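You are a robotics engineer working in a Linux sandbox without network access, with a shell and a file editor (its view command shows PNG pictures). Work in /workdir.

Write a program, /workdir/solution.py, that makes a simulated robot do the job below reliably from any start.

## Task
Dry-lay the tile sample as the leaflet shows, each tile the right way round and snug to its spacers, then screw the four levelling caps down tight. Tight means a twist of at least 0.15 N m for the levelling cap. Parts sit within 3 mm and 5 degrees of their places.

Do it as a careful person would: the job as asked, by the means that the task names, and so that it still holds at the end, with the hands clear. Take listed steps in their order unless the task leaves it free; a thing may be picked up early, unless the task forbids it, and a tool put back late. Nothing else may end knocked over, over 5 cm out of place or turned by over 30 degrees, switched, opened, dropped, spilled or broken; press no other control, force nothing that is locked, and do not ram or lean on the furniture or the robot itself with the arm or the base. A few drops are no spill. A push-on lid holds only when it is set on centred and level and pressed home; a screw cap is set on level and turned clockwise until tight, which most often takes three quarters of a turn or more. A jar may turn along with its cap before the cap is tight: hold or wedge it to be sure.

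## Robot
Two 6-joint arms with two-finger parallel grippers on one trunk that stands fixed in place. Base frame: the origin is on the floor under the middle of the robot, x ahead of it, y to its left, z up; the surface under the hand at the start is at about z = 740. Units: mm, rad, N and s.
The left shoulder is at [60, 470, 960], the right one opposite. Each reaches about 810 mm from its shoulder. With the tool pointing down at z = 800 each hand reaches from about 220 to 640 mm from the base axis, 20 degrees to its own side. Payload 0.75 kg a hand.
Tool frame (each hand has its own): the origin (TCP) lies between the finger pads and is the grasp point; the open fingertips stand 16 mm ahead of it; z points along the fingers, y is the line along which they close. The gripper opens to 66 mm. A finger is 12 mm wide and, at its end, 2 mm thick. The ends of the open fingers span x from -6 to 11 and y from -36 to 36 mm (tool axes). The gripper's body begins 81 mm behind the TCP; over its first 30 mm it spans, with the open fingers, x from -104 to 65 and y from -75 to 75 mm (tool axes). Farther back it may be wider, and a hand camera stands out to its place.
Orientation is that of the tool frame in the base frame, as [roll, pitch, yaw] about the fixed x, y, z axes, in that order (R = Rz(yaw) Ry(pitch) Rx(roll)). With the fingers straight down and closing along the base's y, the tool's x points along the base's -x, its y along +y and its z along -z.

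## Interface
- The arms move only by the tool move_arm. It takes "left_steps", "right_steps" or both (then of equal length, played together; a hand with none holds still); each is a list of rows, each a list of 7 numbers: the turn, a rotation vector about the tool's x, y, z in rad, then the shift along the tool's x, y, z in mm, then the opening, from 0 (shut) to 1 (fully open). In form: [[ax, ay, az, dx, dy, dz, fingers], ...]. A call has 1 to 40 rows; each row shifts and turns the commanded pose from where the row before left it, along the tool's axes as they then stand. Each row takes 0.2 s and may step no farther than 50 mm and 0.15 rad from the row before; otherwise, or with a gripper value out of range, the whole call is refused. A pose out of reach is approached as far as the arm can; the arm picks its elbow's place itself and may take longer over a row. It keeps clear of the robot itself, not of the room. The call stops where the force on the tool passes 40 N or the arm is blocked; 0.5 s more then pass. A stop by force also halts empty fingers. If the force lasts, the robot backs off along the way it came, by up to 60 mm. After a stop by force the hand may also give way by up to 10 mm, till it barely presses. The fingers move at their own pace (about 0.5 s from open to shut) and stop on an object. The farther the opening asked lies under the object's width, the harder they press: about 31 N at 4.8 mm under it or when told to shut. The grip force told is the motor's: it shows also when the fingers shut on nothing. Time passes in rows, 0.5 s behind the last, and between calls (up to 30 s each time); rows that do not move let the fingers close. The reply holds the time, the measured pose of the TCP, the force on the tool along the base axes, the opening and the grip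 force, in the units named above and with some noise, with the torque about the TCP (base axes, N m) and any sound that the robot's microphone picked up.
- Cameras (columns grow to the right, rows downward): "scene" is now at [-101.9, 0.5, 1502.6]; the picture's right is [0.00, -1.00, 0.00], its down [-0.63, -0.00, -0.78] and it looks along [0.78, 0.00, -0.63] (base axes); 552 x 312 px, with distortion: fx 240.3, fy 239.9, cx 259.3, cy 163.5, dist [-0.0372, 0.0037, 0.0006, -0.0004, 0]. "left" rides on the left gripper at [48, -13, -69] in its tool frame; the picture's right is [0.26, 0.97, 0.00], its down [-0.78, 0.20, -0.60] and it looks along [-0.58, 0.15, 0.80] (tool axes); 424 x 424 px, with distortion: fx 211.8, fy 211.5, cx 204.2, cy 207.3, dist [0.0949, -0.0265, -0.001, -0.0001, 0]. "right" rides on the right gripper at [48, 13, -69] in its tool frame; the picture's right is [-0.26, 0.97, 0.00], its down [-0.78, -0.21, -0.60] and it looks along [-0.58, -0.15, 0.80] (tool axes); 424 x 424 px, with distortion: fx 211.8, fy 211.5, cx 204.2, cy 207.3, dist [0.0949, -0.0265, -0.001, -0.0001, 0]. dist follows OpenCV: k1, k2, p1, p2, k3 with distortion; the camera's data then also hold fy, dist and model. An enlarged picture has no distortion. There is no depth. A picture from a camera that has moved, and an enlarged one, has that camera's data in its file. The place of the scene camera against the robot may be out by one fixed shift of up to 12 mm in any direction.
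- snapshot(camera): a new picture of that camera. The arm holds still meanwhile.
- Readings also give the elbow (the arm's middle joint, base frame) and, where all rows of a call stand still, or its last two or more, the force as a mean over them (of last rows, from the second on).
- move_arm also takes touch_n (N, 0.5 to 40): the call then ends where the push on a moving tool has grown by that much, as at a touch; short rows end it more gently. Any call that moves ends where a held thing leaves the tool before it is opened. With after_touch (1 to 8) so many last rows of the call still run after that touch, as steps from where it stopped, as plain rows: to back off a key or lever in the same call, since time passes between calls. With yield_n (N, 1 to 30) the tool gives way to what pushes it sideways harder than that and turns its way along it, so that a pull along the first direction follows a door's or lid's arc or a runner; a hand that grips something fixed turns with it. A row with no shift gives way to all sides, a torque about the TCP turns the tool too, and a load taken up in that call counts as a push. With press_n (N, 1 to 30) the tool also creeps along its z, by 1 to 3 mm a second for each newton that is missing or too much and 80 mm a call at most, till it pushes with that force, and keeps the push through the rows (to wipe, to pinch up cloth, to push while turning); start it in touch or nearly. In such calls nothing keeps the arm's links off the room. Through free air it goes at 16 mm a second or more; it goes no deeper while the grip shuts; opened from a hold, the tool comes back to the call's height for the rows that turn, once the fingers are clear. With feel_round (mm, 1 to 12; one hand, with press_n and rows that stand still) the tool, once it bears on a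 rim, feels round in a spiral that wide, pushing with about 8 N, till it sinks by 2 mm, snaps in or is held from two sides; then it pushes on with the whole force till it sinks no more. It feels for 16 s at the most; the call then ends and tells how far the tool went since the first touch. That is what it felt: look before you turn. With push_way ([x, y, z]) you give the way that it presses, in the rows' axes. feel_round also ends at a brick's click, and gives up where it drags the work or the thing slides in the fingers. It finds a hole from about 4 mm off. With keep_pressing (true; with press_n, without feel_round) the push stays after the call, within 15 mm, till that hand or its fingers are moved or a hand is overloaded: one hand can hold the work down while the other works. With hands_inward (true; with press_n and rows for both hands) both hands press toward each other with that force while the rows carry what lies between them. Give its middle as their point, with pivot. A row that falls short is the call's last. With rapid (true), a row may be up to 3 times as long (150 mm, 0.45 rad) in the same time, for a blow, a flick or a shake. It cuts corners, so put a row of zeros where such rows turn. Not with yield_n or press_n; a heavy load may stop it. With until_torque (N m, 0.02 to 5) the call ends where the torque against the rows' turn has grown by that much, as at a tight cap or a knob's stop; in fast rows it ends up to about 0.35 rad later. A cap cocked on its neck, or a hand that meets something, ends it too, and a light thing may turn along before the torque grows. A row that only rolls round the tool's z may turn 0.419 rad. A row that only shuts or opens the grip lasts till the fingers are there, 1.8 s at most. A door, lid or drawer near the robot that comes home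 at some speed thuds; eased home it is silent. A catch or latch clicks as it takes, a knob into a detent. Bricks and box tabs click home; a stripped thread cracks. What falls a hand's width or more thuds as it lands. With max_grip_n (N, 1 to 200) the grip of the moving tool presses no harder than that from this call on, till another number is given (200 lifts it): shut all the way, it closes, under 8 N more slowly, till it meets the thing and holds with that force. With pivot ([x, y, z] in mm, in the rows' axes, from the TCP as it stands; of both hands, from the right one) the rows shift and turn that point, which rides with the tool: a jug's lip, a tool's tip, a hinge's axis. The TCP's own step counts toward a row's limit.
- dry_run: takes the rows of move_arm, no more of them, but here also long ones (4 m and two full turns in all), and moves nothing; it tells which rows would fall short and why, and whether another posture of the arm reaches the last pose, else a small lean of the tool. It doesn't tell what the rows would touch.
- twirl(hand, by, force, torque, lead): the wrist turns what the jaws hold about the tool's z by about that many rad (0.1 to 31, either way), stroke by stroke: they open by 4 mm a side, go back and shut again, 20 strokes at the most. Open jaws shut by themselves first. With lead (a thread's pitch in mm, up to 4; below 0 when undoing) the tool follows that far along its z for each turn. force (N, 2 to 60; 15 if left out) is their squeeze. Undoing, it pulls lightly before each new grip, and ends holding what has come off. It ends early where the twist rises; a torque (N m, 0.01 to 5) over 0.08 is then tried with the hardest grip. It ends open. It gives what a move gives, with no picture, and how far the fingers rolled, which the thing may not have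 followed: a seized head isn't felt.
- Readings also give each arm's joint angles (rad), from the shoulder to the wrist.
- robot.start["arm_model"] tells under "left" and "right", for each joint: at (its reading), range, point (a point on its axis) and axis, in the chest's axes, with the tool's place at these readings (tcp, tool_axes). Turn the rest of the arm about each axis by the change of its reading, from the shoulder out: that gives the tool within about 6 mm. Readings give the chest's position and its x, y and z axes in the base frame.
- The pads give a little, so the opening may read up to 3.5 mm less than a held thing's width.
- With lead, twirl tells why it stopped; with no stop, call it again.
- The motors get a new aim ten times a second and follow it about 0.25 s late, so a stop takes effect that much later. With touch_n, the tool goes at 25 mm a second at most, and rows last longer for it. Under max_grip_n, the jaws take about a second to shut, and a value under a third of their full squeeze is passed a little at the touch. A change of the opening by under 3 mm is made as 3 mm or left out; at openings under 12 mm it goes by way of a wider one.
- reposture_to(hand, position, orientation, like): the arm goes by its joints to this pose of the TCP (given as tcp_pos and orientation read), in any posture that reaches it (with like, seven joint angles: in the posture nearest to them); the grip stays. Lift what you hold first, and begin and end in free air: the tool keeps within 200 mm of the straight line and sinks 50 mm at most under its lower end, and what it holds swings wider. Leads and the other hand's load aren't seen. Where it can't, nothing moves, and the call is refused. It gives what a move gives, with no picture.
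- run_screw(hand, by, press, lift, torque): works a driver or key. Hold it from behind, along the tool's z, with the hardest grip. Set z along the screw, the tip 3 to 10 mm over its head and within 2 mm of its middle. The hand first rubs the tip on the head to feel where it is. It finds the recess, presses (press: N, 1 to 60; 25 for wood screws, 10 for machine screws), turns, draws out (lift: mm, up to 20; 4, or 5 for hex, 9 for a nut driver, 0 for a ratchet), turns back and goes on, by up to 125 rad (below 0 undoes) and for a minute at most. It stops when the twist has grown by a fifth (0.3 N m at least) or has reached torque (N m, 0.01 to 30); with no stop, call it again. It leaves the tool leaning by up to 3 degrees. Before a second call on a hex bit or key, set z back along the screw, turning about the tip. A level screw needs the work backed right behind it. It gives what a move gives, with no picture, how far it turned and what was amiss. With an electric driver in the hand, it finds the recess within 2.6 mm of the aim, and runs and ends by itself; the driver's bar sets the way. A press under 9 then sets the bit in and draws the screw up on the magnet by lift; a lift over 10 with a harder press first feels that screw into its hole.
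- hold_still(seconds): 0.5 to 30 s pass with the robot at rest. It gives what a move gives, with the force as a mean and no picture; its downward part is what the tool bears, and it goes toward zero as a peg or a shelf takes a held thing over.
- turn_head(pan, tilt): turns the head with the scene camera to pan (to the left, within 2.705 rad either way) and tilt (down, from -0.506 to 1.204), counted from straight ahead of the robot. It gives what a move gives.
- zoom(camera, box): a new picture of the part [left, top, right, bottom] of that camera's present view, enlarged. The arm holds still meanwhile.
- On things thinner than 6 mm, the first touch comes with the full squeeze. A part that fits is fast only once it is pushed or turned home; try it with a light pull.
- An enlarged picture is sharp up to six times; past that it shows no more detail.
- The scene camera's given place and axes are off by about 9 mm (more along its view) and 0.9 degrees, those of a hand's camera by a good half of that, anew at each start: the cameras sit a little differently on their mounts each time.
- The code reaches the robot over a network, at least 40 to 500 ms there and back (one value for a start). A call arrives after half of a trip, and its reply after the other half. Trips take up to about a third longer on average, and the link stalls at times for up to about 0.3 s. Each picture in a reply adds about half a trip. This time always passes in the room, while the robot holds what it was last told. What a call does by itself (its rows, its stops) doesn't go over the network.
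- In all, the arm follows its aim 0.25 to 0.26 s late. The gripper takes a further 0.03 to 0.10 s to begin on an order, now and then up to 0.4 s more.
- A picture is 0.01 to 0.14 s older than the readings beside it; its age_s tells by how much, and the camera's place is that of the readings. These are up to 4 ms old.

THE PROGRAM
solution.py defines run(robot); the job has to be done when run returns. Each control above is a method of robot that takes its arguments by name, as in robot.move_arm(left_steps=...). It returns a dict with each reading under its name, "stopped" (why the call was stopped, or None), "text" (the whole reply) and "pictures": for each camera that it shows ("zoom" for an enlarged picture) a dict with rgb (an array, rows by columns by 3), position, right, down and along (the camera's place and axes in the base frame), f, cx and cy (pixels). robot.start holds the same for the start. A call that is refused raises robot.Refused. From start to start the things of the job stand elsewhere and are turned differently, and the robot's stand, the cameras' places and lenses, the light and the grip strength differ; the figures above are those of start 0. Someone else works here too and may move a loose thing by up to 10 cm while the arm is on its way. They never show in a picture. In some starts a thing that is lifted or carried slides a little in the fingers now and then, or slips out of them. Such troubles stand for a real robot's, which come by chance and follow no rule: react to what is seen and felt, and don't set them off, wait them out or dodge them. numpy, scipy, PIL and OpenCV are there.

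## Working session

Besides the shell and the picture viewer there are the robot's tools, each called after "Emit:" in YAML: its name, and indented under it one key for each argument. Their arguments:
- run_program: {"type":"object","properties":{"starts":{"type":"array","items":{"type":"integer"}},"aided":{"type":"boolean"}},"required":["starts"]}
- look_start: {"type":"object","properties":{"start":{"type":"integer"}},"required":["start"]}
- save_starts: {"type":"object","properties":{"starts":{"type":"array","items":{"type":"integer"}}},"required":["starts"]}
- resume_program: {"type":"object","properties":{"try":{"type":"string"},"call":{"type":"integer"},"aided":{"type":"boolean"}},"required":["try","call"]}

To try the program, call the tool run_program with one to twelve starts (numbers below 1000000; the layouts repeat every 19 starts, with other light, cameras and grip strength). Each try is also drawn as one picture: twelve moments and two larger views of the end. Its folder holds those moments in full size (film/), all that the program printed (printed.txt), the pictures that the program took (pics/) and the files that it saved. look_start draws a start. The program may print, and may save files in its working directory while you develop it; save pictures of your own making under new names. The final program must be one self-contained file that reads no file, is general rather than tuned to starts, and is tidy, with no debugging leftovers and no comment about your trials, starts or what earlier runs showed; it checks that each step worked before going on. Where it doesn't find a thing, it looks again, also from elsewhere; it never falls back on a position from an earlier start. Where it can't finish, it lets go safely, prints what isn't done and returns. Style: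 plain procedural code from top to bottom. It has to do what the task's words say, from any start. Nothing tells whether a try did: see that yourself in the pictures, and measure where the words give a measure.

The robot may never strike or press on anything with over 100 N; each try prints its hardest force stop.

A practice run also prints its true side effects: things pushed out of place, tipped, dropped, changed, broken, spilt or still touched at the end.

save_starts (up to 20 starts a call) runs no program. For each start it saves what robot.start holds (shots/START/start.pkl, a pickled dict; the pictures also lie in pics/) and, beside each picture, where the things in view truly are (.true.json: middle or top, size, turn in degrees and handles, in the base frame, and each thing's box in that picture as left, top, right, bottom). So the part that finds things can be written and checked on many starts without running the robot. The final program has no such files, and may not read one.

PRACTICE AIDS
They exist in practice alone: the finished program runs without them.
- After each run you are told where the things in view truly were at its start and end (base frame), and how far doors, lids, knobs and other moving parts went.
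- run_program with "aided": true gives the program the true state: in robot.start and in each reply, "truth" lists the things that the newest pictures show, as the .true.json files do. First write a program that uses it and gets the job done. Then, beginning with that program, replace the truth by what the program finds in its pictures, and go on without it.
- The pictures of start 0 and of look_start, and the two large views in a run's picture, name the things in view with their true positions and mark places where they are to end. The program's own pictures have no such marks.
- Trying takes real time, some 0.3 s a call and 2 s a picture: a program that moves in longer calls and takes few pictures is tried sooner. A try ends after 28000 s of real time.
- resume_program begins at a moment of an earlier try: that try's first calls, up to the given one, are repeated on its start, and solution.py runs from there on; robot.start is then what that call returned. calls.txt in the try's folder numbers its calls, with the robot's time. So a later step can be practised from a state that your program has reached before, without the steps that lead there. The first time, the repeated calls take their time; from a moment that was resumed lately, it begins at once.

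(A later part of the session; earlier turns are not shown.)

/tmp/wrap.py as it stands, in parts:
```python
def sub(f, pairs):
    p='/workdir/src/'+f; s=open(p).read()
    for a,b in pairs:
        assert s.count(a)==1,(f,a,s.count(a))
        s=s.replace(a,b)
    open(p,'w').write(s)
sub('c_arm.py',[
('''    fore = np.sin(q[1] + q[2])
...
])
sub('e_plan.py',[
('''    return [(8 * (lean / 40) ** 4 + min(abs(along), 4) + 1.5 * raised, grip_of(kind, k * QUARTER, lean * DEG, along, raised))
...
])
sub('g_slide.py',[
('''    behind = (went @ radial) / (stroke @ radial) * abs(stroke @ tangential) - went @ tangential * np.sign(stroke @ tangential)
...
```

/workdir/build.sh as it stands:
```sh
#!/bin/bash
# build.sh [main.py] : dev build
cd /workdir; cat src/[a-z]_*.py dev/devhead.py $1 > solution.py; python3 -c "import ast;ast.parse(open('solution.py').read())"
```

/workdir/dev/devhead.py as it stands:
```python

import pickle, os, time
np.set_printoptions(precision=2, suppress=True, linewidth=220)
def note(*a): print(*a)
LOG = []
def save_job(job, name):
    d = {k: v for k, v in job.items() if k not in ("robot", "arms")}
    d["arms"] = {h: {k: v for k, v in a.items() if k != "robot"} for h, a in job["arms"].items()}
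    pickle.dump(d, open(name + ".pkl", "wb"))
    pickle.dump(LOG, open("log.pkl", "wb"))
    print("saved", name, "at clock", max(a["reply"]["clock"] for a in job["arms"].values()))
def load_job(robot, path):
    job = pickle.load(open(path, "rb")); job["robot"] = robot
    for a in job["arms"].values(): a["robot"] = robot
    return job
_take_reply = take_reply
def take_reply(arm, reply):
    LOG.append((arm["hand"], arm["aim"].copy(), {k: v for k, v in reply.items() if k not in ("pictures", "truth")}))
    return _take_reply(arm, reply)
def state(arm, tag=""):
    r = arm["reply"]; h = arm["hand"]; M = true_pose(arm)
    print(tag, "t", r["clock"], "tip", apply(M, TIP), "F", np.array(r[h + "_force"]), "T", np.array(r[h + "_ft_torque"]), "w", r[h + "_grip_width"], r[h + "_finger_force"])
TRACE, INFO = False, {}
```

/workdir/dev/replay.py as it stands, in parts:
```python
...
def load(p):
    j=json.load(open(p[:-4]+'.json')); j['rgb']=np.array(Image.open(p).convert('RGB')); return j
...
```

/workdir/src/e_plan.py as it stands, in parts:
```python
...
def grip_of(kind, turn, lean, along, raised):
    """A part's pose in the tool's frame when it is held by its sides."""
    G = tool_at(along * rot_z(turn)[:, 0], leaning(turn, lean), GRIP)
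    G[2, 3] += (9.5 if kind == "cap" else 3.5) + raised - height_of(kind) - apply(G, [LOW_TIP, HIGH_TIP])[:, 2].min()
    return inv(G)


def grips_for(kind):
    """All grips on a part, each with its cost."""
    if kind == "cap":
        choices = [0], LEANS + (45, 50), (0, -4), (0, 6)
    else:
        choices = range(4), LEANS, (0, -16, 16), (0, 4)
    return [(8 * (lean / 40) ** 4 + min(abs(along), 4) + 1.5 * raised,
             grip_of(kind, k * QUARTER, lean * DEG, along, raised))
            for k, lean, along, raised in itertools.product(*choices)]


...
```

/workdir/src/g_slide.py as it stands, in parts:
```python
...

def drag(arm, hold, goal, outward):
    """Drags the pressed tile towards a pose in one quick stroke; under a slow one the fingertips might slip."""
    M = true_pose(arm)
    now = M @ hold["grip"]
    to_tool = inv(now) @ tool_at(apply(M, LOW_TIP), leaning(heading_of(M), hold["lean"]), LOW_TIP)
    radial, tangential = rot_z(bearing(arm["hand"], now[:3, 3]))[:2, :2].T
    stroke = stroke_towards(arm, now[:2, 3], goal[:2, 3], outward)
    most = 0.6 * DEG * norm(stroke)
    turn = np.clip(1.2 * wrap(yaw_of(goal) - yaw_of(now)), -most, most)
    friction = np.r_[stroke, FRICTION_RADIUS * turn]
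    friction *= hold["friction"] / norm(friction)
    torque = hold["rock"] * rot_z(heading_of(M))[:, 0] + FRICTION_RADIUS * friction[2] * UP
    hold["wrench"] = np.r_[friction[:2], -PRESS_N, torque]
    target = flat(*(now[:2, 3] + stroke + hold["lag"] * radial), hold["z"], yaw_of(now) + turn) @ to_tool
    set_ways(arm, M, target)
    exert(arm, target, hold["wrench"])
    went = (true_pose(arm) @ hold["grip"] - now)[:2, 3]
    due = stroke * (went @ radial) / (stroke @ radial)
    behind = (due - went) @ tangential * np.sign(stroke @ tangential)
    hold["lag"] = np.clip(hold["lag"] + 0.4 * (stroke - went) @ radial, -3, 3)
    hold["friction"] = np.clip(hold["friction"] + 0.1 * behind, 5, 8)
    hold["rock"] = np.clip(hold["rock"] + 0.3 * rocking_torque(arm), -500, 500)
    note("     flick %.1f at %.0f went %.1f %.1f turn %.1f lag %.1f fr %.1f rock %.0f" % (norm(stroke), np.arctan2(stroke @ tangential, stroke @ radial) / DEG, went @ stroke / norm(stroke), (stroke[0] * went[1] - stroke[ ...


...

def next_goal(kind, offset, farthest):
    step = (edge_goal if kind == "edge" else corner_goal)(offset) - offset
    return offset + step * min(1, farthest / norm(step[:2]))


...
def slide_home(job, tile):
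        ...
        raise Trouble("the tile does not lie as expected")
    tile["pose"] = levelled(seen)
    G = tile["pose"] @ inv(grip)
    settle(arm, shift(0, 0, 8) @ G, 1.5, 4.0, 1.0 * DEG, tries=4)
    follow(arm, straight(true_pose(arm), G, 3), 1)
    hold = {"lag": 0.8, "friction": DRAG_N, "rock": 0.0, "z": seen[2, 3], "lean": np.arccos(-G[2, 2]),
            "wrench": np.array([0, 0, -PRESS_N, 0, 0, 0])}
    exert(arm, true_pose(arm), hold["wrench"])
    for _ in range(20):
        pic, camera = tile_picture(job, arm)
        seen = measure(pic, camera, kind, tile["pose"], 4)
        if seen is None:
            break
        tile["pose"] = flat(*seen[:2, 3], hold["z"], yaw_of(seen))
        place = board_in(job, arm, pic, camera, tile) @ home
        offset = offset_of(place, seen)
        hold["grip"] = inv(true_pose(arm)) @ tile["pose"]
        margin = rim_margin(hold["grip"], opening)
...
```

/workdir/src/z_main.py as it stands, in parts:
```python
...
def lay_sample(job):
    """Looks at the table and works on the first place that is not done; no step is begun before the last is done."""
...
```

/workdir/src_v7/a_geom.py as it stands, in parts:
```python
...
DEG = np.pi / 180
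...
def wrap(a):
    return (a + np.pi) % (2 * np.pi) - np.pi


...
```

Emit:
run_program:
  starts: [100,101,102,103,104,105,106,107,108,109,110,111]

```text
start 100: the program ran to its end; ended at 1880 s after 946 calls; force stops 0; side effects: none; picture: runs/047_start100/film.png
truly, at the start (base frame, mm): edge tile middle [435.0, 119.0, 748.0], turned -44.0 degrees; corner tile middle [512.0, 308.0, 748.0], turned -91.0 degrees; edge tile middle [404.0, -504.0, 748.0], turned 77.0 degrees; corner tile middle [389.0, -330.0, 748.0], turned 34.0 degrees; edge tile middle [426.0, 215.0, 748.0], turned -172.0 degrees; corner tile middle [555.0, 162.0, 748.0], turned -5.0 degrees; edge tile middle [537.0, -331.0, 748.0], turned 60.0 degrees; corner tile middle [509.0, -452.0, 748.0], turned -154.0 degrees; levelling cap middle [607.0, 334.0, 754.0], turned -64.0 degrees; levelling cap middle [558.0, 84.0, 754.0], turned -37.0 degrees; levelling cap middle [663.0, -248.0, 754.0], turned 63.0 degrees; levelling cap middle [729.0, -368.0, 754.0], turned -161.0 degrees
truly, at the end (base frame, mm): edge tile middle [479.0, -80.0, 760.0], turned 90.0 degrees; corner tile middle [601.0, -20.0, 760.0], turned 0.0 degrees; edge tile middle [540.0, -141.0, 760.0], turned -180.0 degrees; corner tile middle [480.0, -141.0, 760.0], turned -179.0 degrees; edge tile middle [539.0, -19.0, 760.0], turned 1.0 degrees; corner tile middle [479.0, -20.0, 760.0], turned 90.0 degrees; edge tile middle [601.0, -81.0, 760.0], turned -90.0 degrees; corner tile middle [601.0, -141.0, 760.0], turned -90.0 degrees; levelling cap middle [509.0, -111.0, 782.0], turned -83.0 degrees; levelling cap middle [509.0, -50.0, 782.0], turned -21.0 degrees; levelling cap middle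 [570.0, -50.0, 782.0], turned 111.0 degrees; levelling cap middle [570.0, -111.0, 782.0], turned -127.0 degrees

start 101: the program ran to its end; ended at 1585 s after 929 calls; force stops 0; side effects: none; picture: runs/047_start101/film.png
truly, at the start (base frame, mm): edge tile middle [362.0, 140.0, 748.0], turned 0.0 degrees; corner tile middle [367.0, 355.0, 748.0], turned 149.0 degrees; edge tile middle [280.0, -300.0, 748.0], turned -126.0 degrees; corner tile middle [305.0, -212.0, 748.0], turned -97.0 degrees; edge tile middle [465.0, 259.0, 748.0], turned 119.0 degrees; corner tile middle [475.0, 170.0, 748.0], turned -170.0 degrees; edge tile middle [399.0, -244.0, 748.0], turned 118.0 degrees; corner tile middle [405.0, -386.0, 748.0], turned -8.0 degrees; levelling cap middle [572.0, 348.0, 754.0], turned -93.0 degrees; levelling cap middle [570.0, 272.0, 754.0], turned 170.0 degrees; levelling cap middle [520.0, -191.0, 754.0], turned -116.0 degrees; levelling cap middle [539.0, -252.0, 754.0], turned -96.0 degrees
truly, at the end (base frame, mm): edge tile middle [440.0, 30.0, 760.0], turned 0.0 degrees; corner tile middle [379.0, 30.0, 760.0], turned 90.0 degrees; edge tile middle [501.0, -31.0, 760.0], turned -90.0 degrees; corner tile middle [379.0, -91.0, 760.0], turned -180.0 degrees; edge tile middle [379.0, -30.0, 760.0], turned 90.0 degrees; corner tile middle [501.0, 30.0, 760.0], turned 0.0 degrees; edge tile middle [440.0, -91.0, 760.0], turned -180.0 degrees; corner tile middle [501.0, -91.0, 760.0], turned -90.0 degrees; levelling cap middle [409.0, -61.0, 782.0], turned 156.0 degrees; levelling cap middle [410.0, 0.0, 782.0], turned 95.0 degrees; levelling cap middle [470.0, 0.0, 782.0], turned -135.0 degrees; levelling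 cap middle [470.0, -61.0, 782.0], turned -38.0 degrees

start 102: the program ran to its end; ended at 1608 s after 938 calls; force stops 0; side effects: none; picture: runs/047_start102/film.png
truly, at the start (base frame, mm): edge tile middle [368.0, 139.0, 748.0], turned -114.0 degrees; corner tile middle [400.0, 303.0, 748.0], turned 13.0 degrees; edge tile middle [375.0, -381.0, 748.0], turned -158.0 degrees; corner tile middle [372.0, -196.0, 748.0], turned 177.0 degrees; edge tile middle [568.0, 351.0, 748.0], turned -150.0 degrees; corner tile middle [539.0, 162.0, 748.0], turned -178.0 degrees; edge tile middle [510.0, -211.0, 748.0], turned -94.0 degrees; corner tile middle [479.0, -375.0, 748.0], turned -48.0 degrees; levelling cap middle [603.0, 276.0, 754.0], turned 172.0 degrees; levelling cap middle [642.0, 174.0, 754.0], turned -117.0 degrees; levelling cap middle [610.0, -242.0, 754.0], turned 82.0 degrees; levelling cap middle [598.0, -330.0, 754.0], turned 47.0 degrees
truly, at the end (base frame, mm): edge tile middle [490.0, 31.0, 760.0], turned 0.0 degrees; corner tile middle [551.0, 31.0, 760.0], turned 0.0 degrees; edge tile middle [490.0, -91.0, 760.0], turned -180.0 degrees; corner tile middle [429.0, -91.0, 760.0], turned 180.0 degrees; edge tile middle [429.0, -31.0, 760.0], turned 90.0 degrees; corner tile middle [429.0, 30.0, 760.0], turned 90.0 degrees; edge tile middle [551.0, -31.0, 760.0], turned -90.0 degrees; corner tile middle [551.0, -91.0, 760.0], turned -89.0 degrees; levelling cap middle [520.0, 0.0, 782.0], turned 99.0 degrees; levelling cap middle [459.0, -61.0, 782.0], turned -153.0 degrees; levelling cap middle [460.0, 0.0, 782.0], turned 131.0 degrees; levelling cap middle [520.0, -61.0, 782.0], turned 37.0 degrees

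start 103: the program ran to its end; ended at 1950 s after 1034 calls; force stops 0; side effects: none; picture: runs/047_start103/film.png
truly, at the start (base frame, mm): edge tile middle [363.0, 166.0, 748.0], turned 59.0 degrees; corner tile middle [391.0, 360.0, 748.0], turned 89.0 degrees; edge tile middle [389.0, -340.0, 748.0], turned 32.0 degrees; corner tile middle [353.0, -237.0, 748.0], turned -139.0 degrees; edge tile middle [556.0, 355.0, 748.0], turned 94.0 degrees; corner tile middle [495.0, 227.0, 748.0], turned 40.0 degrees; edge tile middle [487.0, -210.0, 748.0], turned 101.0 degrees; corner tile middle [460.0, -453.0, 748.0], turned 74.0 degrees; levelling cap middle [616.0, 205.0, 754.0], turned -111.0 degrees; levelling cap middle [642.0, 114.0, 754.0], turned -174.0 degrees; levelling cap middle [595.0, -221.0, 754.0], turned -83.0 degrees; levelling cap middle [733.0, -289.0, 754.0], turned 21.0 degrees
truly, at the end (base frame, mm): edge tile middle [491.0, 31.0, 760.0], turned -1.0 degrees; corner tile middle [430.0, 31.0, 760.0], turned 89.0 degrees; edge tile middle [551.0, -30.0, 760.0], turned -90.0 degrees; corner tile middle [551.0, -91.0, 760.0], turned -89.0 degrees; edge tile middle [428.0, -31.0, 760.0], turned 92.0 degrees; corner tile middle [551.0, 30.0, 760.0], turned -1.0 degrees; edge tile middle [490.0, -91.0, 760.0], turned -180.0 degrees; corner tile middle [429.0, -91.0, 760.0], turned 180.0 degrees; levelling cap middle [520.0, -61.0, 782.0], turned -167.0 degrees; levelling cap middle [460.0, 0.0, 782.0], turned 142.0 degrees; levelling cap middle [520.0, 0.0, 782.0], turned -36.0 degrees; levelling cap middle [459.0, -61.0, 782.0], turned 13.0 degrees

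start 104: the program ran to its end; ended at 2119 s after 1038 calls; force stops 0; side effects: none; picture: runs/047_start104/film.png
truly, at the start (base frame, mm): edge tile middle [410.0, 189.0, 748.0], turned 92.0 degrees; corner tile middle [447.0, 407.0, 748.0], turned -49.0 degrees; edge tile middle [409.0, -328.0, 748.0], turned -88.0 degrees; corner tile middle [435.0, -213.0, 748.0], turned -48.0 degrees; edge tile middle [552.0, 288.0, 748.0], turned -5.0 degrees; corner tile middle [375.0, 97.0, 748.0], turned 79.0 degrees; edge tile middle [565.0, -231.0, 748.0], turned 34.0 degrees; corner tile middle [515.0, -333.0, 748.0], turned 74.0 degrees; levelling cap middle [619.0, 373.0, 754.0], turned 86.0 degrees; levelling cap middle [645.0, 238.0, 754.0], turned -95.0 degrees; levelling cap middle [647.0, -137.0, 754.0], turned 30.0 degrees; levelling cap middle [683.0, -308.0, 754.0], turned -123.0 degrees
truly, at the end (base frame, mm): edge tile middle [540.0, 81.0, 760.0], turned 0.0 degrees; corner tile middle [601.0, 80.0, 760.0], turned -1.0 degrees; edge tile middle [479.0, 20.0, 760.0], turned 90.0 degrees; corner tile middle [479.0, -41.0, 760.0], turned -179.0 degrees; edge tile middle [601.0, 20.0, 760.0], turned -90.0 degrees; corner tile middle [479.0, 81.0, 760.0], turned 90.0 degrees; edge tile middle [541.0, -41.0, 760.0], turned -178.0 degrees; corner tile middle [601.0, -41.0, 760.0], turned -90.0 degrees; levelling cap middle [570.0, 50.0, 782.0], turned 8.0 degrees; levelling cap middle [510.0, 50.0, 782.0], turned -104.0 degrees; levelling cap middle [570.0, -10.0, 782.0], turned 24.0 degrees; levelling cap middle [510.0, -10.0, 782.0], turned -69.0 degrees

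start 105: the program ran to its end; ended at 1706 s after 1013 calls; force stops 0; side effects: none; picture: runs/047_start105/film.png
truly, at the start (base frame, mm): edge tile middle [358.0, 186.0, 748.0], turned 146.0 degrees; corner tile middle [365.0, 330.0, 748.0], turned -38.0 degrees; edge tile middle [370.0, -387.0, 748.0], turned -30.0 degrees; corner tile middle [362.0, -235.0, 748.0], turned -108.0 degrees; edge tile middle [492.0, 328.0, 748.0], turned 78.0 degrees; corner tile middle [482.0, 198.0, 748.0], turned -108.0 degrees; edge tile middle [556.0, -254.0, 748.0], turned -111.0 degrees; corner tile middle [553.0, -380.0, 748.0], turned 130.0 degrees; levelling cap middle [611.0, 369.0, 754.0], turned 13.0 degrees; levelling cap middle [645.0, 209.0, 754.0], turned 16.0 degrees; levelling cap middle [635.0, -251.0, 754.0], turned 47.0 degrees; levelling cap middle [691.0, -322.0, 754.0], turned -20.0 degrees
truly, at the end (base frame, mm): edge tile middle [429.0, -30.0, 760.0], turned 90.0 degrees; corner tile middle [429.0, 30.0, 760.0], turned 90.0 degrees; edge tile middle [491.0, -91.0, 760.0], turned -179.0 degrees; corner tile middle [551.0, -91.0, 760.0], turned -90.0 degrees; edge tile middle [490.0, 31.0, 760.0], turned -1.0 degrees; corner tile middle [551.0, 30.0, 760.0], turned -1.0 degrees; edge tile middle [551.0, -30.0, 760.0], turned -90.0 degrees; corner tile middle [429.0, -91.0, 760.0], turned -180.0 degrees; levelling cap middle [520.0, 0.0, 782.0], turned -70.0 degrees; levelling cap middle [460.0, 0.0, 782.0], turned -42.0 degrees; levelling cap middle [520.0, -61.0, 782.0], turned 95.0 degrees; levelling cap middle [459.0, -61.0, 782.0], turned 35.0 degrees

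start 106: the program ran to its end; ended at 1561 s after 940 calls; force stops 0; side effects: none; picture: runs/047_start106/film.png
truly, at the start (base frame, mm): edge tile middle [382.0, 210.0, 748.0], turned -22.0 degrees; corner tile middle [437.0, 409.0, 748.0], turned 67.0 degrees; edge tile middle [414.0, -426.0, 748.0], turned 89.0 degrees; corner tile middle [382.0, -244.0, 748.0], turned -40.0 degrees; edge tile middle [392.0, 307.0, 748.0], turned -156.0 degrees; corner tile middle [492.0, 168.0, 748.0], turned -142.0 degrees; edge tile middle [481.0, -256.0, 748.0], turned 5.0 degrees; corner tile middle [505.0, -396.0, 748.0], turned -2.0 degrees; levelling cap middle [517.0, 382.0, 754.0], turned -173.0 degrees; levelling cap middle [688.0, 240.0, 754.0], turned -138.0 degrees; levelling cap middle [588.0, -241.0, 754.0], turned -129.0 degrees; levelling cap middle [585.0, -423.0, 754.0], turned -49.0 degrees
truly, at the end (base frame, mm): edge tile middle [490.0, 30.0, 760.0], turned 0.0 degrees; corner tile middle [429.0, 30.0, 760.0], turned 90.0 degrees; edge tile middle [490.0, -91.0, 760.0], turned -180.0 degrees; corner tile middle [429.0, -91.0, 760.0], turned -180.0 degrees; edge tile middle [429.0, -30.0, 760.0], turned 90.0 degrees; corner tile middle [551.0, 30.0, 760.0], turned 0.0 degrees; edge tile middle [551.0, -31.0, 760.0], turned -90.0 degrees; corner tile middle [551.0, -91.0, 760.0], turned -90.0 degrees; levelling cap middle [460.0, 0.0, 782.0], turned 115.0 degrees; levelling cap middle [459.0, -61.0, 782.0], turned -179.0 degrees; levelling cap middle [520.0, 0.0, 782.0], turned -78.0 degrees; levelling cap middle [520.0, -61.0, 782.0], turned 30.0 degrees

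start 107: the program ran to its end; ended at 1862 s after 1094 calls; force stops 0; side effects: none; picture: runs/047_start107/film.png
truly, at the start (base frame, mm): edge tile middle [384.0, 160.0, 748.0], turned -17.0 degrees; corner tile middle [367.0, 291.0, 748.0], turned 86.0 degrees; edge tile middle [392.0, -388.0, 748.0], turned -57.0 degrees; corner tile middle [445.0, -292.0, 748.0], turned 89.0 degrees; edge tile middle [564.0, 204.0, 748.0], turned 89.0 degrees; corner tile middle [481.0, 212.0, 748.0], turned 70.0 degrees; edge tile middle [527.0, -283.0, 748.0], turned 0.0 degrees; corner tile middle [502.0, -392.0, 748.0], turned 62.0 degrees; levelling cap middle [648.0, 272.0, 754.0], turned -114.0 degrees; levelling cap middle [548.0, 71.0, 754.0], turned -40.0 degrees; levelling cap middle [727.0, -294.0, 754.0], turned 140.0 degrees; levelling cap middle [620.0, -339.0, 754.0], turned 113.0 degrees
truly, at the end (base frame, mm): edge tile middle [479.0, -80.0, 760.0], turned 90.0 degrees; corner tile middle [479.0, -141.0, 760.0], turned -180.0 degrees; edge tile middle [540.0, -141.0, 760.0], turned -179.0 degrees; corner tile middle [479.0, -20.0, 760.0], turned 91.0 degrees; edge tile middle [540.0, -20.0, 760.0], turned 0.0 degrees; corner tile middle [600.0, -19.0, 760.0], turned 0.0 degrees; edge tile middle [601.0, -81.0, 760.0], turned -90.0 degrees; corner tile middle [601.0, -141.0, 760.0], turned -89.0 degrees; levelling cap middle [509.0, -50.0, 782.0], turned 178.0 degrees; levelling cap middle [509.0, -111.0, 782.0], turned -70.0 degrees; levelling cap middle [570.0, -111.0, 782.0], turned 175.0 degrees; levelling cap middle [570.0, -50.0, 782.0], turned 108.0 degrees

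start 108: the program ran to its end; ended at 1816 s after 1053 calls; force stops 0; side effects: none; picture: runs/047_start108/film.png
truly, at the start (base frame, mm): edge tile middle [398.0, 180.0, 748.0], turned -61.0 degrees; corner tile middle [425.0, 291.0, 748.0], turned 95.0 degrees; edge tile middle [384.0, -305.0, 748.0], turned 157.0 degrees; corner tile middle [399.0, -202.0, 748.0], turned -149.0 degrees; edge tile middle [525.0, 348.0, 748.0], turned 27.0 degrees; corner tile middle [531.0, 257.0, 748.0], turned 3.0 degrees; edge tile middle [493.0, -152.0, 748.0], turned 0.0 degrees; corner tile middle [544.0, -328.0, 748.0], turned -177.0 degrees; levelling cap middle [679.0, 316.0, 754.0], turned 133.0 degrees; levelling cap middle [661.0, 217.0, 754.0], turned -166.0 degrees; levelling cap middle [712.0, -140.0, 754.0], turned -179.0 degrees; levelling cap middle [620.0, -164.0, 754.0], turned 176.0 degrees
truly, at the end (base frame, mm): edge tile middle [540.0, 82.0, 760.0], turned 1.0 degrees; corner tile middle [479.0, 81.0, 760.0], turned 90.0 degrees; edge tile middle [541.0, -42.0, 760.0], turned -178.0 degrees; corner tile middle [479.0, -41.0, 760.0], turned 180.0 degrees; edge tile middle [601.0, 20.0, 760.0], turned -90.0 degrees; corner tile middle [601.0, 80.0, 760.0], turned -1.0 degrees; edge tile middle [479.0, 19.0, 760.0], turned 90.0 degrees; corner tile middle [601.0, -41.0, 760.0], turned -89.0 degrees; levelling cap middle [510.0, 50.0, 782.0], turned 61.0 degrees; levelling cap middle [571.0, 50.0, 782.0], turned 147.0 degrees; levelling cap middle [510.0, -11.0, 782.0], turned 151.0 degrees; levelling cap middle [570.0, -11.0, 782.0], turned -145.0 degrees

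start 109: the program ran to its end; ended at 1564 s after 972 calls; force stops 0; side effects: none; picture: runs/047_start109/film.png
truly, at the start (base frame, mm): edge tile middle [406.0, 184.0, 748.0], turned -68.0 degrees; corner tile middle [411.0, 447.0, 748.0], turned -86.0 degrees; edge tile middle [463.0, -357.0, 748.0], turned 35.0 degrees; corner tile middle [407.0, -143.0, 748.0], turned -24.0 degrees; edge tile middle [576.0, 403.0, 748.0], turned 170.0 degrees; corner tile middle [573.0, 235.0, 748.0], turned -65.0 degrees; edge tile middle [508.0, -159.0, 748.0], turned 3.0 degrees; corner tile middle [567.0, -274.0, 748.0], turned -155.0 degrees; levelling cap middle [671.0, 372.0, 754.0], turned -95.0 degrees; levelling cap middle [711.0, 225.0, 754.0], turned -51.0 degrees; levelling cap middle [638.0, -173.0, 754.0], turned 155.0 degrees; levelling cap middle [649.0, -283.0, 754.0], turned -129.0 degrees
truly, at the end (base frame, mm): edge tile middle [540.0, 80.0, 760.0], turned 0.0 degrees; corner tile middle [479.0, 81.0, 760.0], turned 90.0 degrees; edge tile middle [540.0, -41.0, 760.0], turned -180.0 degrees; corner tile middle [479.0, -41.0, 760.0], turned -180.0 degrees; edge tile middle [601.0, 20.0, 760.0], turned -90.0 degrees; corner tile middle [601.0, 80.0, 760.0], turned 0.0 degrees; edge tile middle [479.0, 19.0, 760.0], turned 90.0 degrees; corner tile middle [601.0, -41.0, 760.0], turned -90.0 degrees; levelling cap middle [571.0, 50.0, 782.0], turned -156.0 degrees; levelling cap middle [510.0, -11.0, 782.0], turned -84.0 degrees; levelling cap middle [570.0, -11.0, 782.0], turned 136.0 degrees; levelling cap middle [510.0, 50.0, 782.0], turned -132.0 degrees

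start 110: the program ran to its end; ended at 1594 s after 888 calls; force stops 0; side effects: none; picture: runs/047_start110/film.png
truly, at the start (base frame, mm): edge tile middle [360.0, 216.0, 748.0], turned -95.0 degrees; corner tile middle [357.0, 329.0, 748.0], turned -123.0 degrees; edge tile middle [337.0, -394.0, 748.0], turned 138.0 degrees; corner tile middle [330.0, -284.0, 748.0], turned 66.0 degrees; edge tile middle [545.0, 356.0, 748.0], turned -15.0 degrees; corner tile middle [480.0, 166.0, 748.0], turned 134.0 degrees; edge tile middle [449.0, -201.0, 748.0], turned 166.0 degrees; corner tile middle [450.0, -364.0, 748.0], turned 59.0 degrees; levelling cap middle [592.0, 272.0, 754.0], turned 140.0 degrees; levelling cap middle [621.0, 192.0, 754.0], turned -96.0 degrees; levelling cap middle [614.0, -215.0, 754.0], turned 145.0 degrees; levelling cap middle [597.0, -326.0, 754.0], turned -65.0 degrees
truly, at the end (base frame, mm): edge tile middle [429.0, -30.0, 760.0], turned 90.0 degrees; corner tile middle [551.0, 30.0, 760.0], turned 0.0 degrees; edge tile middle [490.0, -91.0, 760.0], turned -180.0 degrees; corner tile middle [550.0, -91.0, 760.0], turned -91.0 degrees; edge tile middle [490.0, 30.0, 760.0], turned 0.0 degrees; corner tile middle [429.0, 30.0, 760.0], turned 90.0 degrees; edge tile middle [551.0, -31.0, 760.0], turned -90.0 degrees; corner tile middle [429.0, -91.0, 760.0], turned -180.0 degrees; levelling cap middle [520.0, 0.0, 782.0], turned 68.0 degrees; levelling cap middle [460.0, 0.0, 782.0], turned -143.0 degrees; levelling cap middle [459.0, -61.0, 782.0], turned -174.0 degrees; levelling cap middle [520.0, -61.0, 782.0], turned 20.0 degrees

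start 111: the program ran to its end; ended at 1805 s after 1057 calls; force stops 0; side effects: none; picture: runs/047_start111/film.png
truly, at the start (base frame, mm): edge tile middle [423.0, 183.0, 748.0], turned 177.0 degrees; corner tile middle [402.0, 297.0, 748.0], turned 115.0 degrees; edge tile middle [467.0, -404.0, 748.0], turned -36.0 degrees; corner tile middle [384.0, -235.0, 748.0], turned -45.0 degrees; edge tile middle [423.0, 395.0, 748.0], turned -114.0 degrees; corner tile middle [576.0, 258.0, 748.0], turned -166.0 degrees; edge tile middle [577.0, -232.0, 748.0], turned 79.0 degrees; corner tile middle [484.0, -265.0, 748.0], turned -120.0 degrees; levelling cap middle [622.0, 384.0, 754.0], turned -52.0 degrees; levelling cap middle [622.0, 184.0, 754.0], turned 71.0 degrees; levelling cap middle [677.0, -129.0, 754.0], turned 171.0 degrees; levelling cap middle [672.0, -226.0, 754.0], turned -109.0 degrees
truly, at the end (base frame, mm): edge tile middle [601.0, 20.0, 760.0], turned -90.0 degrees; corner tile middle [601.0, 80.0, 760.0], turned 0.0 degrees; edge tile middle [479.0, 20.0, 760.0], turned 90.0 degrees; corner tile middle [479.0, -41.0, 760.0], turned 180.0 degrees; edge tile middle [540.0, 81.0, 760.0], turned 0.0 degrees; corner tile middle [479.0, 80.0, 760.0], turned 91.0 degrees; edge tile middle [541.0, -41.0, 760.0], turned -179.0 degrees; corner tile middle [601.0, -41.0, 760.0], turned -89.0 degrees; levelling cap middle [510.0, 50.0, 782.0], turned -89.0 degrees; levelling cap middle [571.0, 50.0, 782.0], turned 74.0 degrees; levelling cap middle [510.0, -11.0, 782.0], turned 178.0 degrees; levelling cap middle [570.0, -11.0, 782.0], turned -63.0 degrees
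```

```bash
cd /workdir; cat > dev/sum.sh <<'E'
#!/bin/bash
for d in /workdir/runs/$1_start*; do f=$d/printed.txt
echo "== ${d##*_} $(grep -a "^passed" $f | tr -d "'(){} " | sed 's/passed//; s/edge,/e/g; s/corner,/c/g; s/cap,/k/g; s/[eck][0-3]:1,\?//g') relays $(grep -ac "relay \[" $f) posts $(grep -ac "post over" $f) slides $(grep -ac "^  slide" $f) maxtw $(grep -a "^  stroke" $f | awk '{print $6}' | sort -n | tail -1) minshare $(grep -a "^  measure" $f | awk '$2!="cap"{print $4}' | sort -n | head -1)/$(grep -a "^  measure cap" $f | awk '{print $4}' | sort -n | head -1) fit $(grep -a "^model" $f | awk '{printf "%s ",$3}')"
grep -a "Trying\|Giving\|Not done\|Traceback\|ASKEW\|  free" $f | cut -c1-110 | sort | uniq -c; done
E
chmod +x dev/sum.sh; dev/sum.sh 047
```

```text
== start100 e0:2,k2:2 relays 1 posts 4 slides 52 maxtw 0.55 minshare 0.91/0.77 fit 0.41 0.31 
== start101 e2:2, relays 0 posts 6 slides 43 maxtw 0.57 minshare 0.94/0.76 fit 0.46 0.29 
== start102 e0:2,e1:2,c1:3, relays 0 posts 4 slides 47 maxtw 0.45 minshare 0.02/0.82 fit 0.58 0.33 
      1 Trying anew: the corner is no longer where it was seen.
== start103 e0:2,e1:6,e2:3, relays 0 posts 4 slides 61 maxtw 0.48 minshare 0.00/0.78 fit 0.39 0.37 
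      1 Trying anew: the edge is no longer where it was seen.
== start104 e0:2,e3:4,k0:2, relays 0 posts 5 slides 47 maxtw 0.46 minshare 0.90/0.70 fit 0.42 0.45 
      1 Trying anew: the fingers did not get hold of the cap.
== start105 e1:2,e2:2, relays 0 posts 8 slides 53 maxtw 0.59 minshare 0.92/0.68 fit 0.38 0.37 
== start106  relays 0 posts 4 slides 47 maxtw 0.41 minshare 0.93/0.74 fit 0.64 0.36 
== start107 e0:3,e1:2,e3:2,c2:2,k2:2 relays 2 posts 4 slides 68 maxtw 0.54 minshare 0.91/0.70 fit 0.56 0.41 
      1 Trying anew: the left arm was stopped: stopped in row 5 (left hand): the held thing left the tool; the command
== start108 e0:3,e1:2,e3:2, relays 0 posts 4 slides 53 maxtw 0.45 minshare 0.93/0.67 fit 0.4 0.51 
== start109 e0:2,e1:2, relays 0 posts 4 slides 49 maxtw 0.49 minshare 0.00/0.74 fit 0.46 0.45 
      1 Trying anew: the edge is no longer where it was seen.
== start110  relays 0 posts 4 slides 37 maxtw 0.52 minshare 0.93/0.72 fit 0.5 0.28 
== start111 e0:3,e1:2,c0:2, relays 0 posts 4 slides 65 maxtw 0.50 minshare 0.89/0.79 fit 0.37 0.39 
      1 Trying anew: the left arm was stopped: stopped in row 14 (left hand): the held thing left the tool; the comman
```

```bash
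cd /workdir && echo 103; awk '/^WORK/{on=($0~/edge., 1/)} on' runs/047_start103/printed.txt | grep -a "^WORK\|^plan\|^press\|^  slide\|^survey\|Trying" | cut -c1-135; echo 104;  awk '/^WORK/{on=($0~/edge., 3/)} on' runs/047_start104/printed.txt | grep -a "^WORK\|^plan\|^press\|^  slide\|^survey\|Trying" | cut -c1-135; grep -a -B9 "did not get hold" runs/047_start104/printed.txt | cut -c1-130
```

```text
103
WORK ('edge', 1) 1
plan edge 1 cost 6.9 of 5.6 left arrives [372.41 156.14]
press plan left ((30, -6, 50, 0, 0), 0) cost 2.6
  slide edge 1 [12.42  1.21 -2.56] slip [1.18 0.05 0.38] rim 10 room 14 t 314 [ 9.76 -2.32 -2.5 ]
  slide edge 1 [ 8.89 -2.54 -2.84] slip [ 2.11  1.07 -0.04] rim 9 room 8 t 315 [4.39 0.   0.85]
  slide edge 1 [ 8.66 -2.3  -2.78] slip [ 5.05  2.01 -3.53] rim 5 room 7 t 317 [4.16 0.   0.83]
  slide edge 1 [ 8.43 -2.16 -3.  ] slip [ 8.41  2.65 -7.03] rim 1 room 4 t 319 [3.93 0.   0.9 ]
survey EEEEKKKKCCCC min share 1.00 e0(0.2 -0.0 0.4) e1(8.1 -2.2 -3.2)
WORK ('edge', 1) 2
press plan left ((30, -6, 50, 0, 0), 0) cost 3.0
  slide edge 1 [ 7.94 -2.23 -3.02] slip [-0.68  0.37  0.6 ] rim 9 room 9 t 348 [3.44 0.   0.91]
  slide edge 1 [ 7.8  -2.08 -2.77] slip [ 0.35  0.7  -2.59] rim 10 room 9 t 350 [3.3  0.   0.83]
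  slide edge 1 [ 7.69 -1.99 -2.64] slip [ 1.99  1.13 -5.6 ] rim 8 room 7 t 352 [3.19 0.   0.79]
  slide edge 1 [ 7.19 -1.85 -2.56] slip [ 3.93  1.66 -8.76] rim 5 room 4 t 353 [2.69 0.   0.77]
  slide edge 1 [ 6.6  -1.68 -2.51] slip [  8.89   2.44 -11.94] rim -0 room 3 t 355 [2.1  0.   0.75]
survey EEEEKKKKCCCC min share 1.00 e0(0.2 -0.0 0.3) e1(6.2 -1.9 -2.6)
WORK ('edge', 1) 3
press plan left ((30, -6, 50, 0, 0), 0) cost 2.8
  slide edge 1 [ 5.96 -1.99 -2.65] slip [ 0.36 -0.83  0.11] rim 9 room 7 t 384 [1.46 0.   0.8 ]
  slide edge 1 [ 6.   -1.97 -2.74] slip [ 3.81  0.61 -3.22] rim 7 room 5 t 386 [1.5  0.   0.82]
  slide edge 1 [ 5.99 -1.88 -2.76] slip [ 8.3   1.54 -6.26] rim 1 room 1 t 388 [1.49 0.   0.83]
survey EEEEKKKKCCCC min share 1.00 e0(0.2 -0.0 0.4) e1(5.9 -2.0 -2.9)
WORK ('edge', 1) 4
press plan left ((30, -6, 50, 0, 0), 0) cost 2.6
  slide edge 1 [ 5.66 -2.14 -2.91] slip [0.63 0.49 0.41] rim 9 room 7 t 417 [1.16 0.   0.87]
  slide edge 1 [ 5.7  -2.05 -3.  ] slip [ 5.39  2.29 -2.88] rim 5 room 4 t 418 [1.2 0.  0.9]
  slide edge 1 [ 5.65 -2.04 -3.06] slip [ 9.65  3.45 -6.04] rim 0 room 2 t 420 [1.15 0.   0.92]
survey EEEEKKKKCCCC min share 1.00 e0(0.2 -0.0 0.4) e1(5.6 -2.1 -3.1)
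WORK ('edge', 1) 5
press plan left ((30, -6, 50, 0, 0), 0) cost 2.7
  slide edge 1 [ 5.4  -2.11 -3.  ] slip [-0.54  0.34  0.12] rim 10 room 8 t 449 [0.9 0.  0.9]
  slide edge 1 [ 5.44 -2.03 -2.99] slip [ 2.89  1.62 -3.4 ] rim 7 room 5 t 451 [0.94 0.   0.9 ]
  slide edge 1 [ 5.4  -2.04 -3.06] slip [ 6.81  2.8  -6.35] rim 3 room 2 t 453 [0.9  0.   0.92]
  slide edge 1 [ 5.06 -1.89 -3.12] slip [10.61  3.26 -9.26] rim -1 room 1 t 454 [0.56 0.   0.94]
survey EEEEKKKKCCCC min share 1.00 e0(0.2 -0.0 0.3) e1(4.6 -2.1 -3.3)
WORK ('edge', 1) 6
press plan left ((30, -6, 50, 0, 0), 0) cost 2.9
  slide edge 1 [ 4.4  -2.21 -3.23] slip [0.99 0.34 0.4 ] rim 10 room 7 t 484 [-0.1   0.    0.97]
  slide edge 1 [ 1.42 -2.08 -3.65] slip [ 7.12  3.61 -3.25] rim 3 room 8 t 485 [7.   0.   1.09]
  slide edge 1 [ 5.78 -0.68 -1.93] slip [ 5.1   2.18 -4.85] rim 5 room 1 t 487 [-2.5   0.    0.58]
  slide edge 1 [ 0.26 -0.79 -1.13] slip [ 6.62  2.25 -6.51] rim 3 room 1 t 489 [-2.5   0.    0.34]
  slide edge 1 [ 0.28 -0.78 -0.95] slip [ 6.88  1.78 -7.47] rim 2 room 1 t 491 snug
survey EEEEKKKKCCCC min share 1.00 e0(0.2 -0.0 0.3) e1(0.2 -1.0 -1.0)
104
WORK ('edge', 3) 1
plan edge 3 cost 10.1 of 8.4 right arrives [ 553.68 -242.38]
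press plan right ((35, 6, 50, 0, 0), 0) cost 4.2
  slide edge 3 [11.   -7.91  2.5 ] slip [ 1.24 -0.46 -0.44] rim 9 room 14 t 422 [9.5  2.29 2.5 ]
  slide edge 3 [8.23 2.34 2.73] slip [ 1.18 -0.46 -0.34] rim 9 room 8 t 425 [ 3.73  0.   -0.82]
  slide edge 3 [8.06 2.44 2.59] slip [ 3.12 -1.91  3.39] rim 7 room 6 t 427 [ 3.56  0.   -0.78]
  slide edge 3 [2.34 1.39 1.8 ] slip [ 4.97 -2.08  5.77] rim 4 room 1 t 429 [-1.51  0.29 -0.06]
survey EEEEKKKKCCCC min share 0.99 e0(-0.1 0.0 -0.1) e1(-0.4 -0.6 -0.1) e3(2.2 1.3 1.9)
WORK ('edge', 3) 2
press plan right ((35, 6, 50, 0, 0), 0) cost 4.3
  slide edge 3 [1.92 1.64 1.87] slip [ 1.67 -0.06 -0.22] rim 9 room 4 t 461 [-2.5   0.   -0.56]
  slide edge 3 [1.65 1.63 1.61] slip [ 4.08 -0.97  2.87] rim 6 room 1 t 464 [-2.08  0.17 -0.27]
survey EEEEKKKKCCCC min share 0.99 e0(-0.1 0.0 -0.1) e1(-0.4 -0.6 -0.1) e3(1.9 1.3 1.8)
WORK ('edge', 3) 3
press plan right ((35, 6, 50, 0, 0), 0) cost 4.4
  slide edge 3 [1.63 1.66 1.76] slip [ 1.31 -0.26 -0.27] rim 10 room 4 t 499 [-2.5   0.   -0.53]
  slide edge 3 [1.4  1.53 1.5 ] slip [ 4.53 -1.1   2.63] rim 6 room 0 t 501 [-2.33  0.07 -0.36]
survey EEEEKKKKCCCC min share 0.99 e0(-0.1 0.0 -0.1) e1(-0.4 -0.6 -0.1) e3(1.6 1.3 1.7)
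WORK ('edge', 3) 4
press plan right ((35, 6, 50, 0, 0), 0) cost 4.5
  slide edge 3 [1.42 1.36 1.71] slip [-0.22 -0.98  0.22] rim 9 room 6 t 533 [-2.5   0.   -0.51]
  slide edge 3 [0.32 1.09 1.49] slip [ 3.96 -2.11  2.87] rim 6 room 1 t 535 [-2.5   0.   -0.45]
survey EEEEKKKKCCCC min share 0.99 e0(-0.1 0.0 -0.1) e1(-0.4 -0.6 -0.1) e3(0.5 1.1 1.4)
  settled 0 [ 0.41 -1.45  0.94] [-0.02 -0.07  0.44]
  stroke 90 turned 360 twist 0.11 width 29.0 [-0.61 -0.86  1.51]
  settled 0 [ 1.08 -1.69  0.2 ] [-0.14 -0.32  0.46]
  stroke 90 turned 450 twist 0.15 width 29.0 [-0.6  -1.48  0.86]
  settled 0 [ 0.98 -0.96  0.32] [-0.14  0.03  0.56]
  stroke 90 turned 540 twist 0.14 width 28.8 [-0.92 -0.4   1.01]
  settled 0 [ 0.68 -0.84  0.77] [-0.04  0.04  0.44]
  stroke 90 turned 630 twist 0.14 width 28.6 [-0.55 -1.49  1.25]
  settled 0 [ 1.   -1.11  0.5 ] [-0.22 -0.09  0.26]
Trying anew: the fingers did not get hold of the cap.
```

```bash
cd /workdir && python3 - <<'E'
import pickle,numpy as np,glob
for run in sorted(glob.glob('runs/047_*'))+['runs/043_start12']:
    L=pickle.load(open(run+'/log.pkl','rb'))
    W=[(r['clock'],r[h+'_grip_width'],r[h+'_finger_force']) for h,a,r in L]
    for i,(t,w,f) in enumerate(W[1:-2],1):
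        if W[i-1][2]<3 and (f>3 or W[i-1][1]-w>2) and not(26.6<w<31.6 or 54.5<w<59.5) and W[i-1][1]-w>2 and abs(W[i+1][1]-w)>1.5 and W[i-1][1]<66.1 and t-W[i-1][0]<3.5: print(run[-8:],W[i-1:i+3])
E
grep -a "^screw" runs/047_start104/printed.txt | head -2; grep -a "saved down_cap0\|saved cycle1[23]" runs/047_start104/printed.txt; grep -a "post over\|post gap\|^WORK ('cap" runs/047_start105/printed.txt | cut -c1-60 | paste - - - | cut -c1-170
```

```text
start102 [(565.3, 66.0, 0.0), (566.3, 50.3, 0.1), (567.8, 58.1, 0.0), (572.2, 66.0, 0.1)]
start103 [(594.8, 66.0, 0.1), (596.0, 50.4, 0.1), (597.4, 58.2, 0.2), (601.5, 66.0, 0.0)]
_start12 [(689.8, 66.0, 0.0), (690.7, 43.2, 0.0), (691.9, 51.2, 0.2), (692.9, 66.0, 0.1)]
_start12 [(971.2, 66.0, 0.2), (972.2, 63.2, 0.1), (973.4, 66.0, 0.0), (974.3, 66.0, 0.0)]
_start12 [(1137.4, 66.0, 0.0), (1138.4, 37.6, 0.0), (1140.4, 45.6, 0.1), (1142.2, 45.6, 0.1)]
_start12 [(1843.9, 61.6, 0.0), (1844.9, 46.2, 0.1), (1846.3, 54.2, 0.1), (1851.5, 61.6, 0.1)]
_start12 [(1874.1, 61.6, 0.0), (1875.0, 54.2, 0.1), (1876.2, 62.2, 0.1), (1881.2, 61.6, 0.1)]
screw 0 left gap 9.0 stroke 90 lean 30
screw 0 left gap 3.7 stroke 90 lean 30
saved cycle12 at clock 946.0
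saved down_cap0_1 at clock 1040.0
saved cycle13 at clock 1140.5
WORK ('cap', 0) 1	  post over [-0.77  0.09 25.38] [-0.9  0. ]	  post gap [ 1.03  0.19 22.04]
  post over [-0.76 -0.02 26.92] [-0.9  0. ]	  post gap [-0.97  0.49 13.85]	  post gap [-0.56  0.56  9.55]
WORK ('cap', 3) 1	  post over [-1.33  1.16 25.49] [-0.9  0. ]	  post gap [ 0.82  0.85 21.76]
  post over [-1.55 -0.4  23.77] [-0.9  0. ]	  post gap [-0.21 -0.69 17.14]	  post gap [-0.01 -0.08  9.4 ]
WORK ('cap', 1) 1	  post over [-1.5   0.4  24.72] [-0.9  0. ]	  post gap [ 1.32 -0.   22.39]
  post over [-1.65  0.25 24.05] [-0.9  0. ]	  post gap [ 1.04  0.6  21.74]	  post over [-1.44  0.51 22.23] [-0.9  0. ]
  post gap [-0.64  0.4  16.54]	  post gap [0.2  0.63 9.15]	WORK ('cap', 2) 1
  post over [-1.07  0.09 25.66] [-0.9  0. ]	  post gap [-0.44  0.05 16.01]	  post gap [-0.28 -0.03  8.49]
```

```bash
cd /workdir && python3 - <<'E'
import pickle,numpy as np,glob
L=pickle.load(open('runs/047_start104/log.pkl','rb'))
print([(r['clock'],r[h+'_grip_width'],r[h+'_finger_force']) for h,a,r in L if 1100<r['clock']<1132 and h=='left'])
import collections
c=collections.Counter()
for run in sorted(glob.glob('runs/04[57]_*')):
    L=pickle.load(open(run+'/log.pkl','rb'))
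    for hand in('left','right'):
        W=[(r['clock'],r[h+'_grip_width'],r[h+'_finger_force']) for h,a,r in L if h==hand]
        for a,b in zip(W,W[1:]):
            if 44<a[1]<47.5 and b[1]<43: c[int(b[1]),b[2]>20]+=1
print(sorted(c.items()))
E
```

```text
[(1101.2, 45.9, 0.1), (1103.1, 29.0, 19.8), (1106.8, 28.8, 20.3), (1108.4, 45.7, 0.1), (1111.9, 45.7, 0.1), (1113.8, 28.4, 20.1), (1117.4, 28.6, 20.4), (1118.9, 45.5, 0.2), (1122.5, 45.5, 0.2), (1124.8, 33.8, 19.9), (1126.2, 33.8, 19.8), (1128.0, 41.8, 0.0), (1130.3, 41.8, 0.0)]
[((27, True), 23), ((28, False), 26), ((28, True), 957), ((29, False), 8), ((29, True), 63), ((33, False), 1)]
```

```bash
cd /workdir && cat > /tmp/e.py <<'E'
exec(open('/tmp/wrap.py').read().split("sub('c_arm.py'")[0])
sub('e_plan.py',[('(9.5 if kind == "cap" else 3.5)','(11.0 if kind == "cap" else 3.5)'),('(0, -4), (0, 6)','(0, -4), (0, 4.5)')])
sub('g_slide.py',[
('''def next_goal(kind, offset, farthest):
    step = (edge_goal if kind == "edge" else corner_goal)(offset) - offset
    return offset + step * min(1, farthest / norm(step[:2]))
''','''def next_goal(kind, offset, farthest, stuck=False):
    """Where to drag a tile next. An edge tile that has stuck askew between its spacers is eased back and squared."""
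    if stuck and kind == "edge" and abs(offset[2]) > 1.2 * DEG:
        return offset * (1, -0.3, -0.3) + (2, 0, 0)
    step = (edge_goal if kind == "edge" else corner_goal)(offset) - offset
    return offset + step * min(1, farthest / norm(step[:2]))
'''),
('''    for _ in range(20):
''','''    pushed_from = np.inf
    for _ in range(20):
'''),
('next_goal(kind, offset, farthest)\n            goal','next_goal(kind, offset, farthest, stuck=abs(pushed_from - offset[0]) < 1)\n            goal'),
('''        drag(arm, hold, goal,''','''        pushed_from = offset[0] if homing else np.inf
        drag(arm, hold, goal,'''),
])
E
python3 /tmp/e.py; grep -a "saved cycle[2-4] \|^WORK" runs/047_start103/printed.txt | head -8; grep -a "saved cycle[3-5] \|^WORK" runs/047_start104/printed.txt | head -9; grep -n "zoom" runs/047_start103/calls.txt | awk '$2>325 && $2<345' | head -5;  grep -n "zoom" runs/047_start104/calls.txt | awk '$2>435 && $2<455' | head -5
```

```text
WORK ('edge', 0) 1
WORK ('edge', 0) 2
saved cycle2 at clock 257.1
WORK ('edge', 1) 1
saved cycle3 at clock 330.0
WORK ('edge', 1) 2
saved cycle4 at clock 365.9
WORK ('edge', 1) 3
WORK ('edge', 0) 1
WORK ('edge', 0) 2
WORK ('edge', 1) 1
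saved cycle3 at clock 363.2
WORK ('edge', 3) 1
saved cycle4 at clock 441.4
WORK ('edge', 3) 2
saved cycle5 at clock 476.1
WORK ('edge', 3) 3
160:160 331.6 s zoom
161:161 332.6 s zoom
162:162 334.2 s zoom
199:199 443.3 s zoom
200:200 444.6 s zoom
201:201 446.7 s zoom
```

```bash
cd /workdir && sed -n 157,163p runs/047_start103/calls.txt; sed -n 196,202p runs/047_start104/calls.txt; cat > dev/r1.py <<'E'
ROUNDS = 2
def run(robot):
    job = load_job(robot, "/workdir/runs/047_start103/cycle3.pkl" if robot.start["clock"] < 400 else "/workdir/runs/047_start104/cycle4.pkl")
    try:
        lay_sample(job)
    finally:
        print("\n" * 3000)
E
./build.sh dev/r1.py
```

```text
157 328.9 s move_arm
158 330.0 s reposture_to
159 331.3 s hold_still
160 331.6 s zoom
161 332.6 s zoom
162 334.2 s zoom
163 343.4 s move_arm
196 440.1 s move_arm
197 441.4 s reposture_to
198 442.8 s hold_still
199 443.3 s zoom
200 444.6 s zoom
201 446.7 s zoom
202 455.9 s move_arm
```

Emit:
resume_program:
  try: "047_start103"
  call: 162

```text
start 103: the program ran to its end; ended at 403 s after 46 calls; force stops 0; side effects: none; picture: runs/048_start103/film.png
truly, at the start (base frame, mm): edge tile middle [363.0, 166.0, 748.0], turned 59.0 degrees; corner tile middle [391.0, 360.0, 748.0], turned 89.0 degrees; edge tile middle [389.0, -340.0, 748.0], turned 32.0 degrees; corner tile middle [353.0, -237.0, 748.0], turned -139.0 degrees; edge tile middle [556.0, 355.0, 748.0], turned 94.0 degrees; corner tile middle [495.0, 227.0, 748.0], turned 40.0 degrees; edge tile middle [487.0, -210.0, 748.0], turned 101.0 degrees; corner tile middle [460.0, -453.0, 748.0], turned 74.0 degrees; levelling cap middle [616.0, 205.0, 754.0], turned -111.0 degrees; levelling cap middle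 [642.0, 114.0, 754.0], turned -174.0 degrees; levelling cap middle [595.0, -221.0, 754.0], turned -83.0 degrees; levelling cap middle [733.0, -289.0, 754.0], turned 21.0 degrees
truly, at the end (base frame, mm): edge tile middle [491.0, 31.0, 760.0], turned -1.0 degrees; corner tile middle [391.0, 360.0, 748.0], turned 89.0 degrees; edge tile middle [551.0, -30.0, 760.0], turned -90.0 degrees; corner tile middle [353.0, -237.0, 748.0], turned -139.0 degrees; edge tile middle [556.0, 355.0, 748.0], turned 94.0 degrees; corner tile middle [495.0, 227.0, 748.0], turned 40.0 degrees; edge tile middle [487.0, -210.0, 748.0], turned 101.0 degrees; corner tile middle [460.0, -453.0, 748.0], turned 74.0 degrees; levelling cap middle [616.0, 205.0, 754.0], turned -111.0 degrees; levelling cap middle [642.0, 114.0, 754.0], turned -174.0 degrees; levelling cap middle [595.0, -221.0, 754.0], turned -83.0 degrees; levelling cap middle [733.0, -289.0, 754.0], turned 21.0 degrees; leaflet middle [793.0, 34.0, 873.0], turned -86.0 degrees
```

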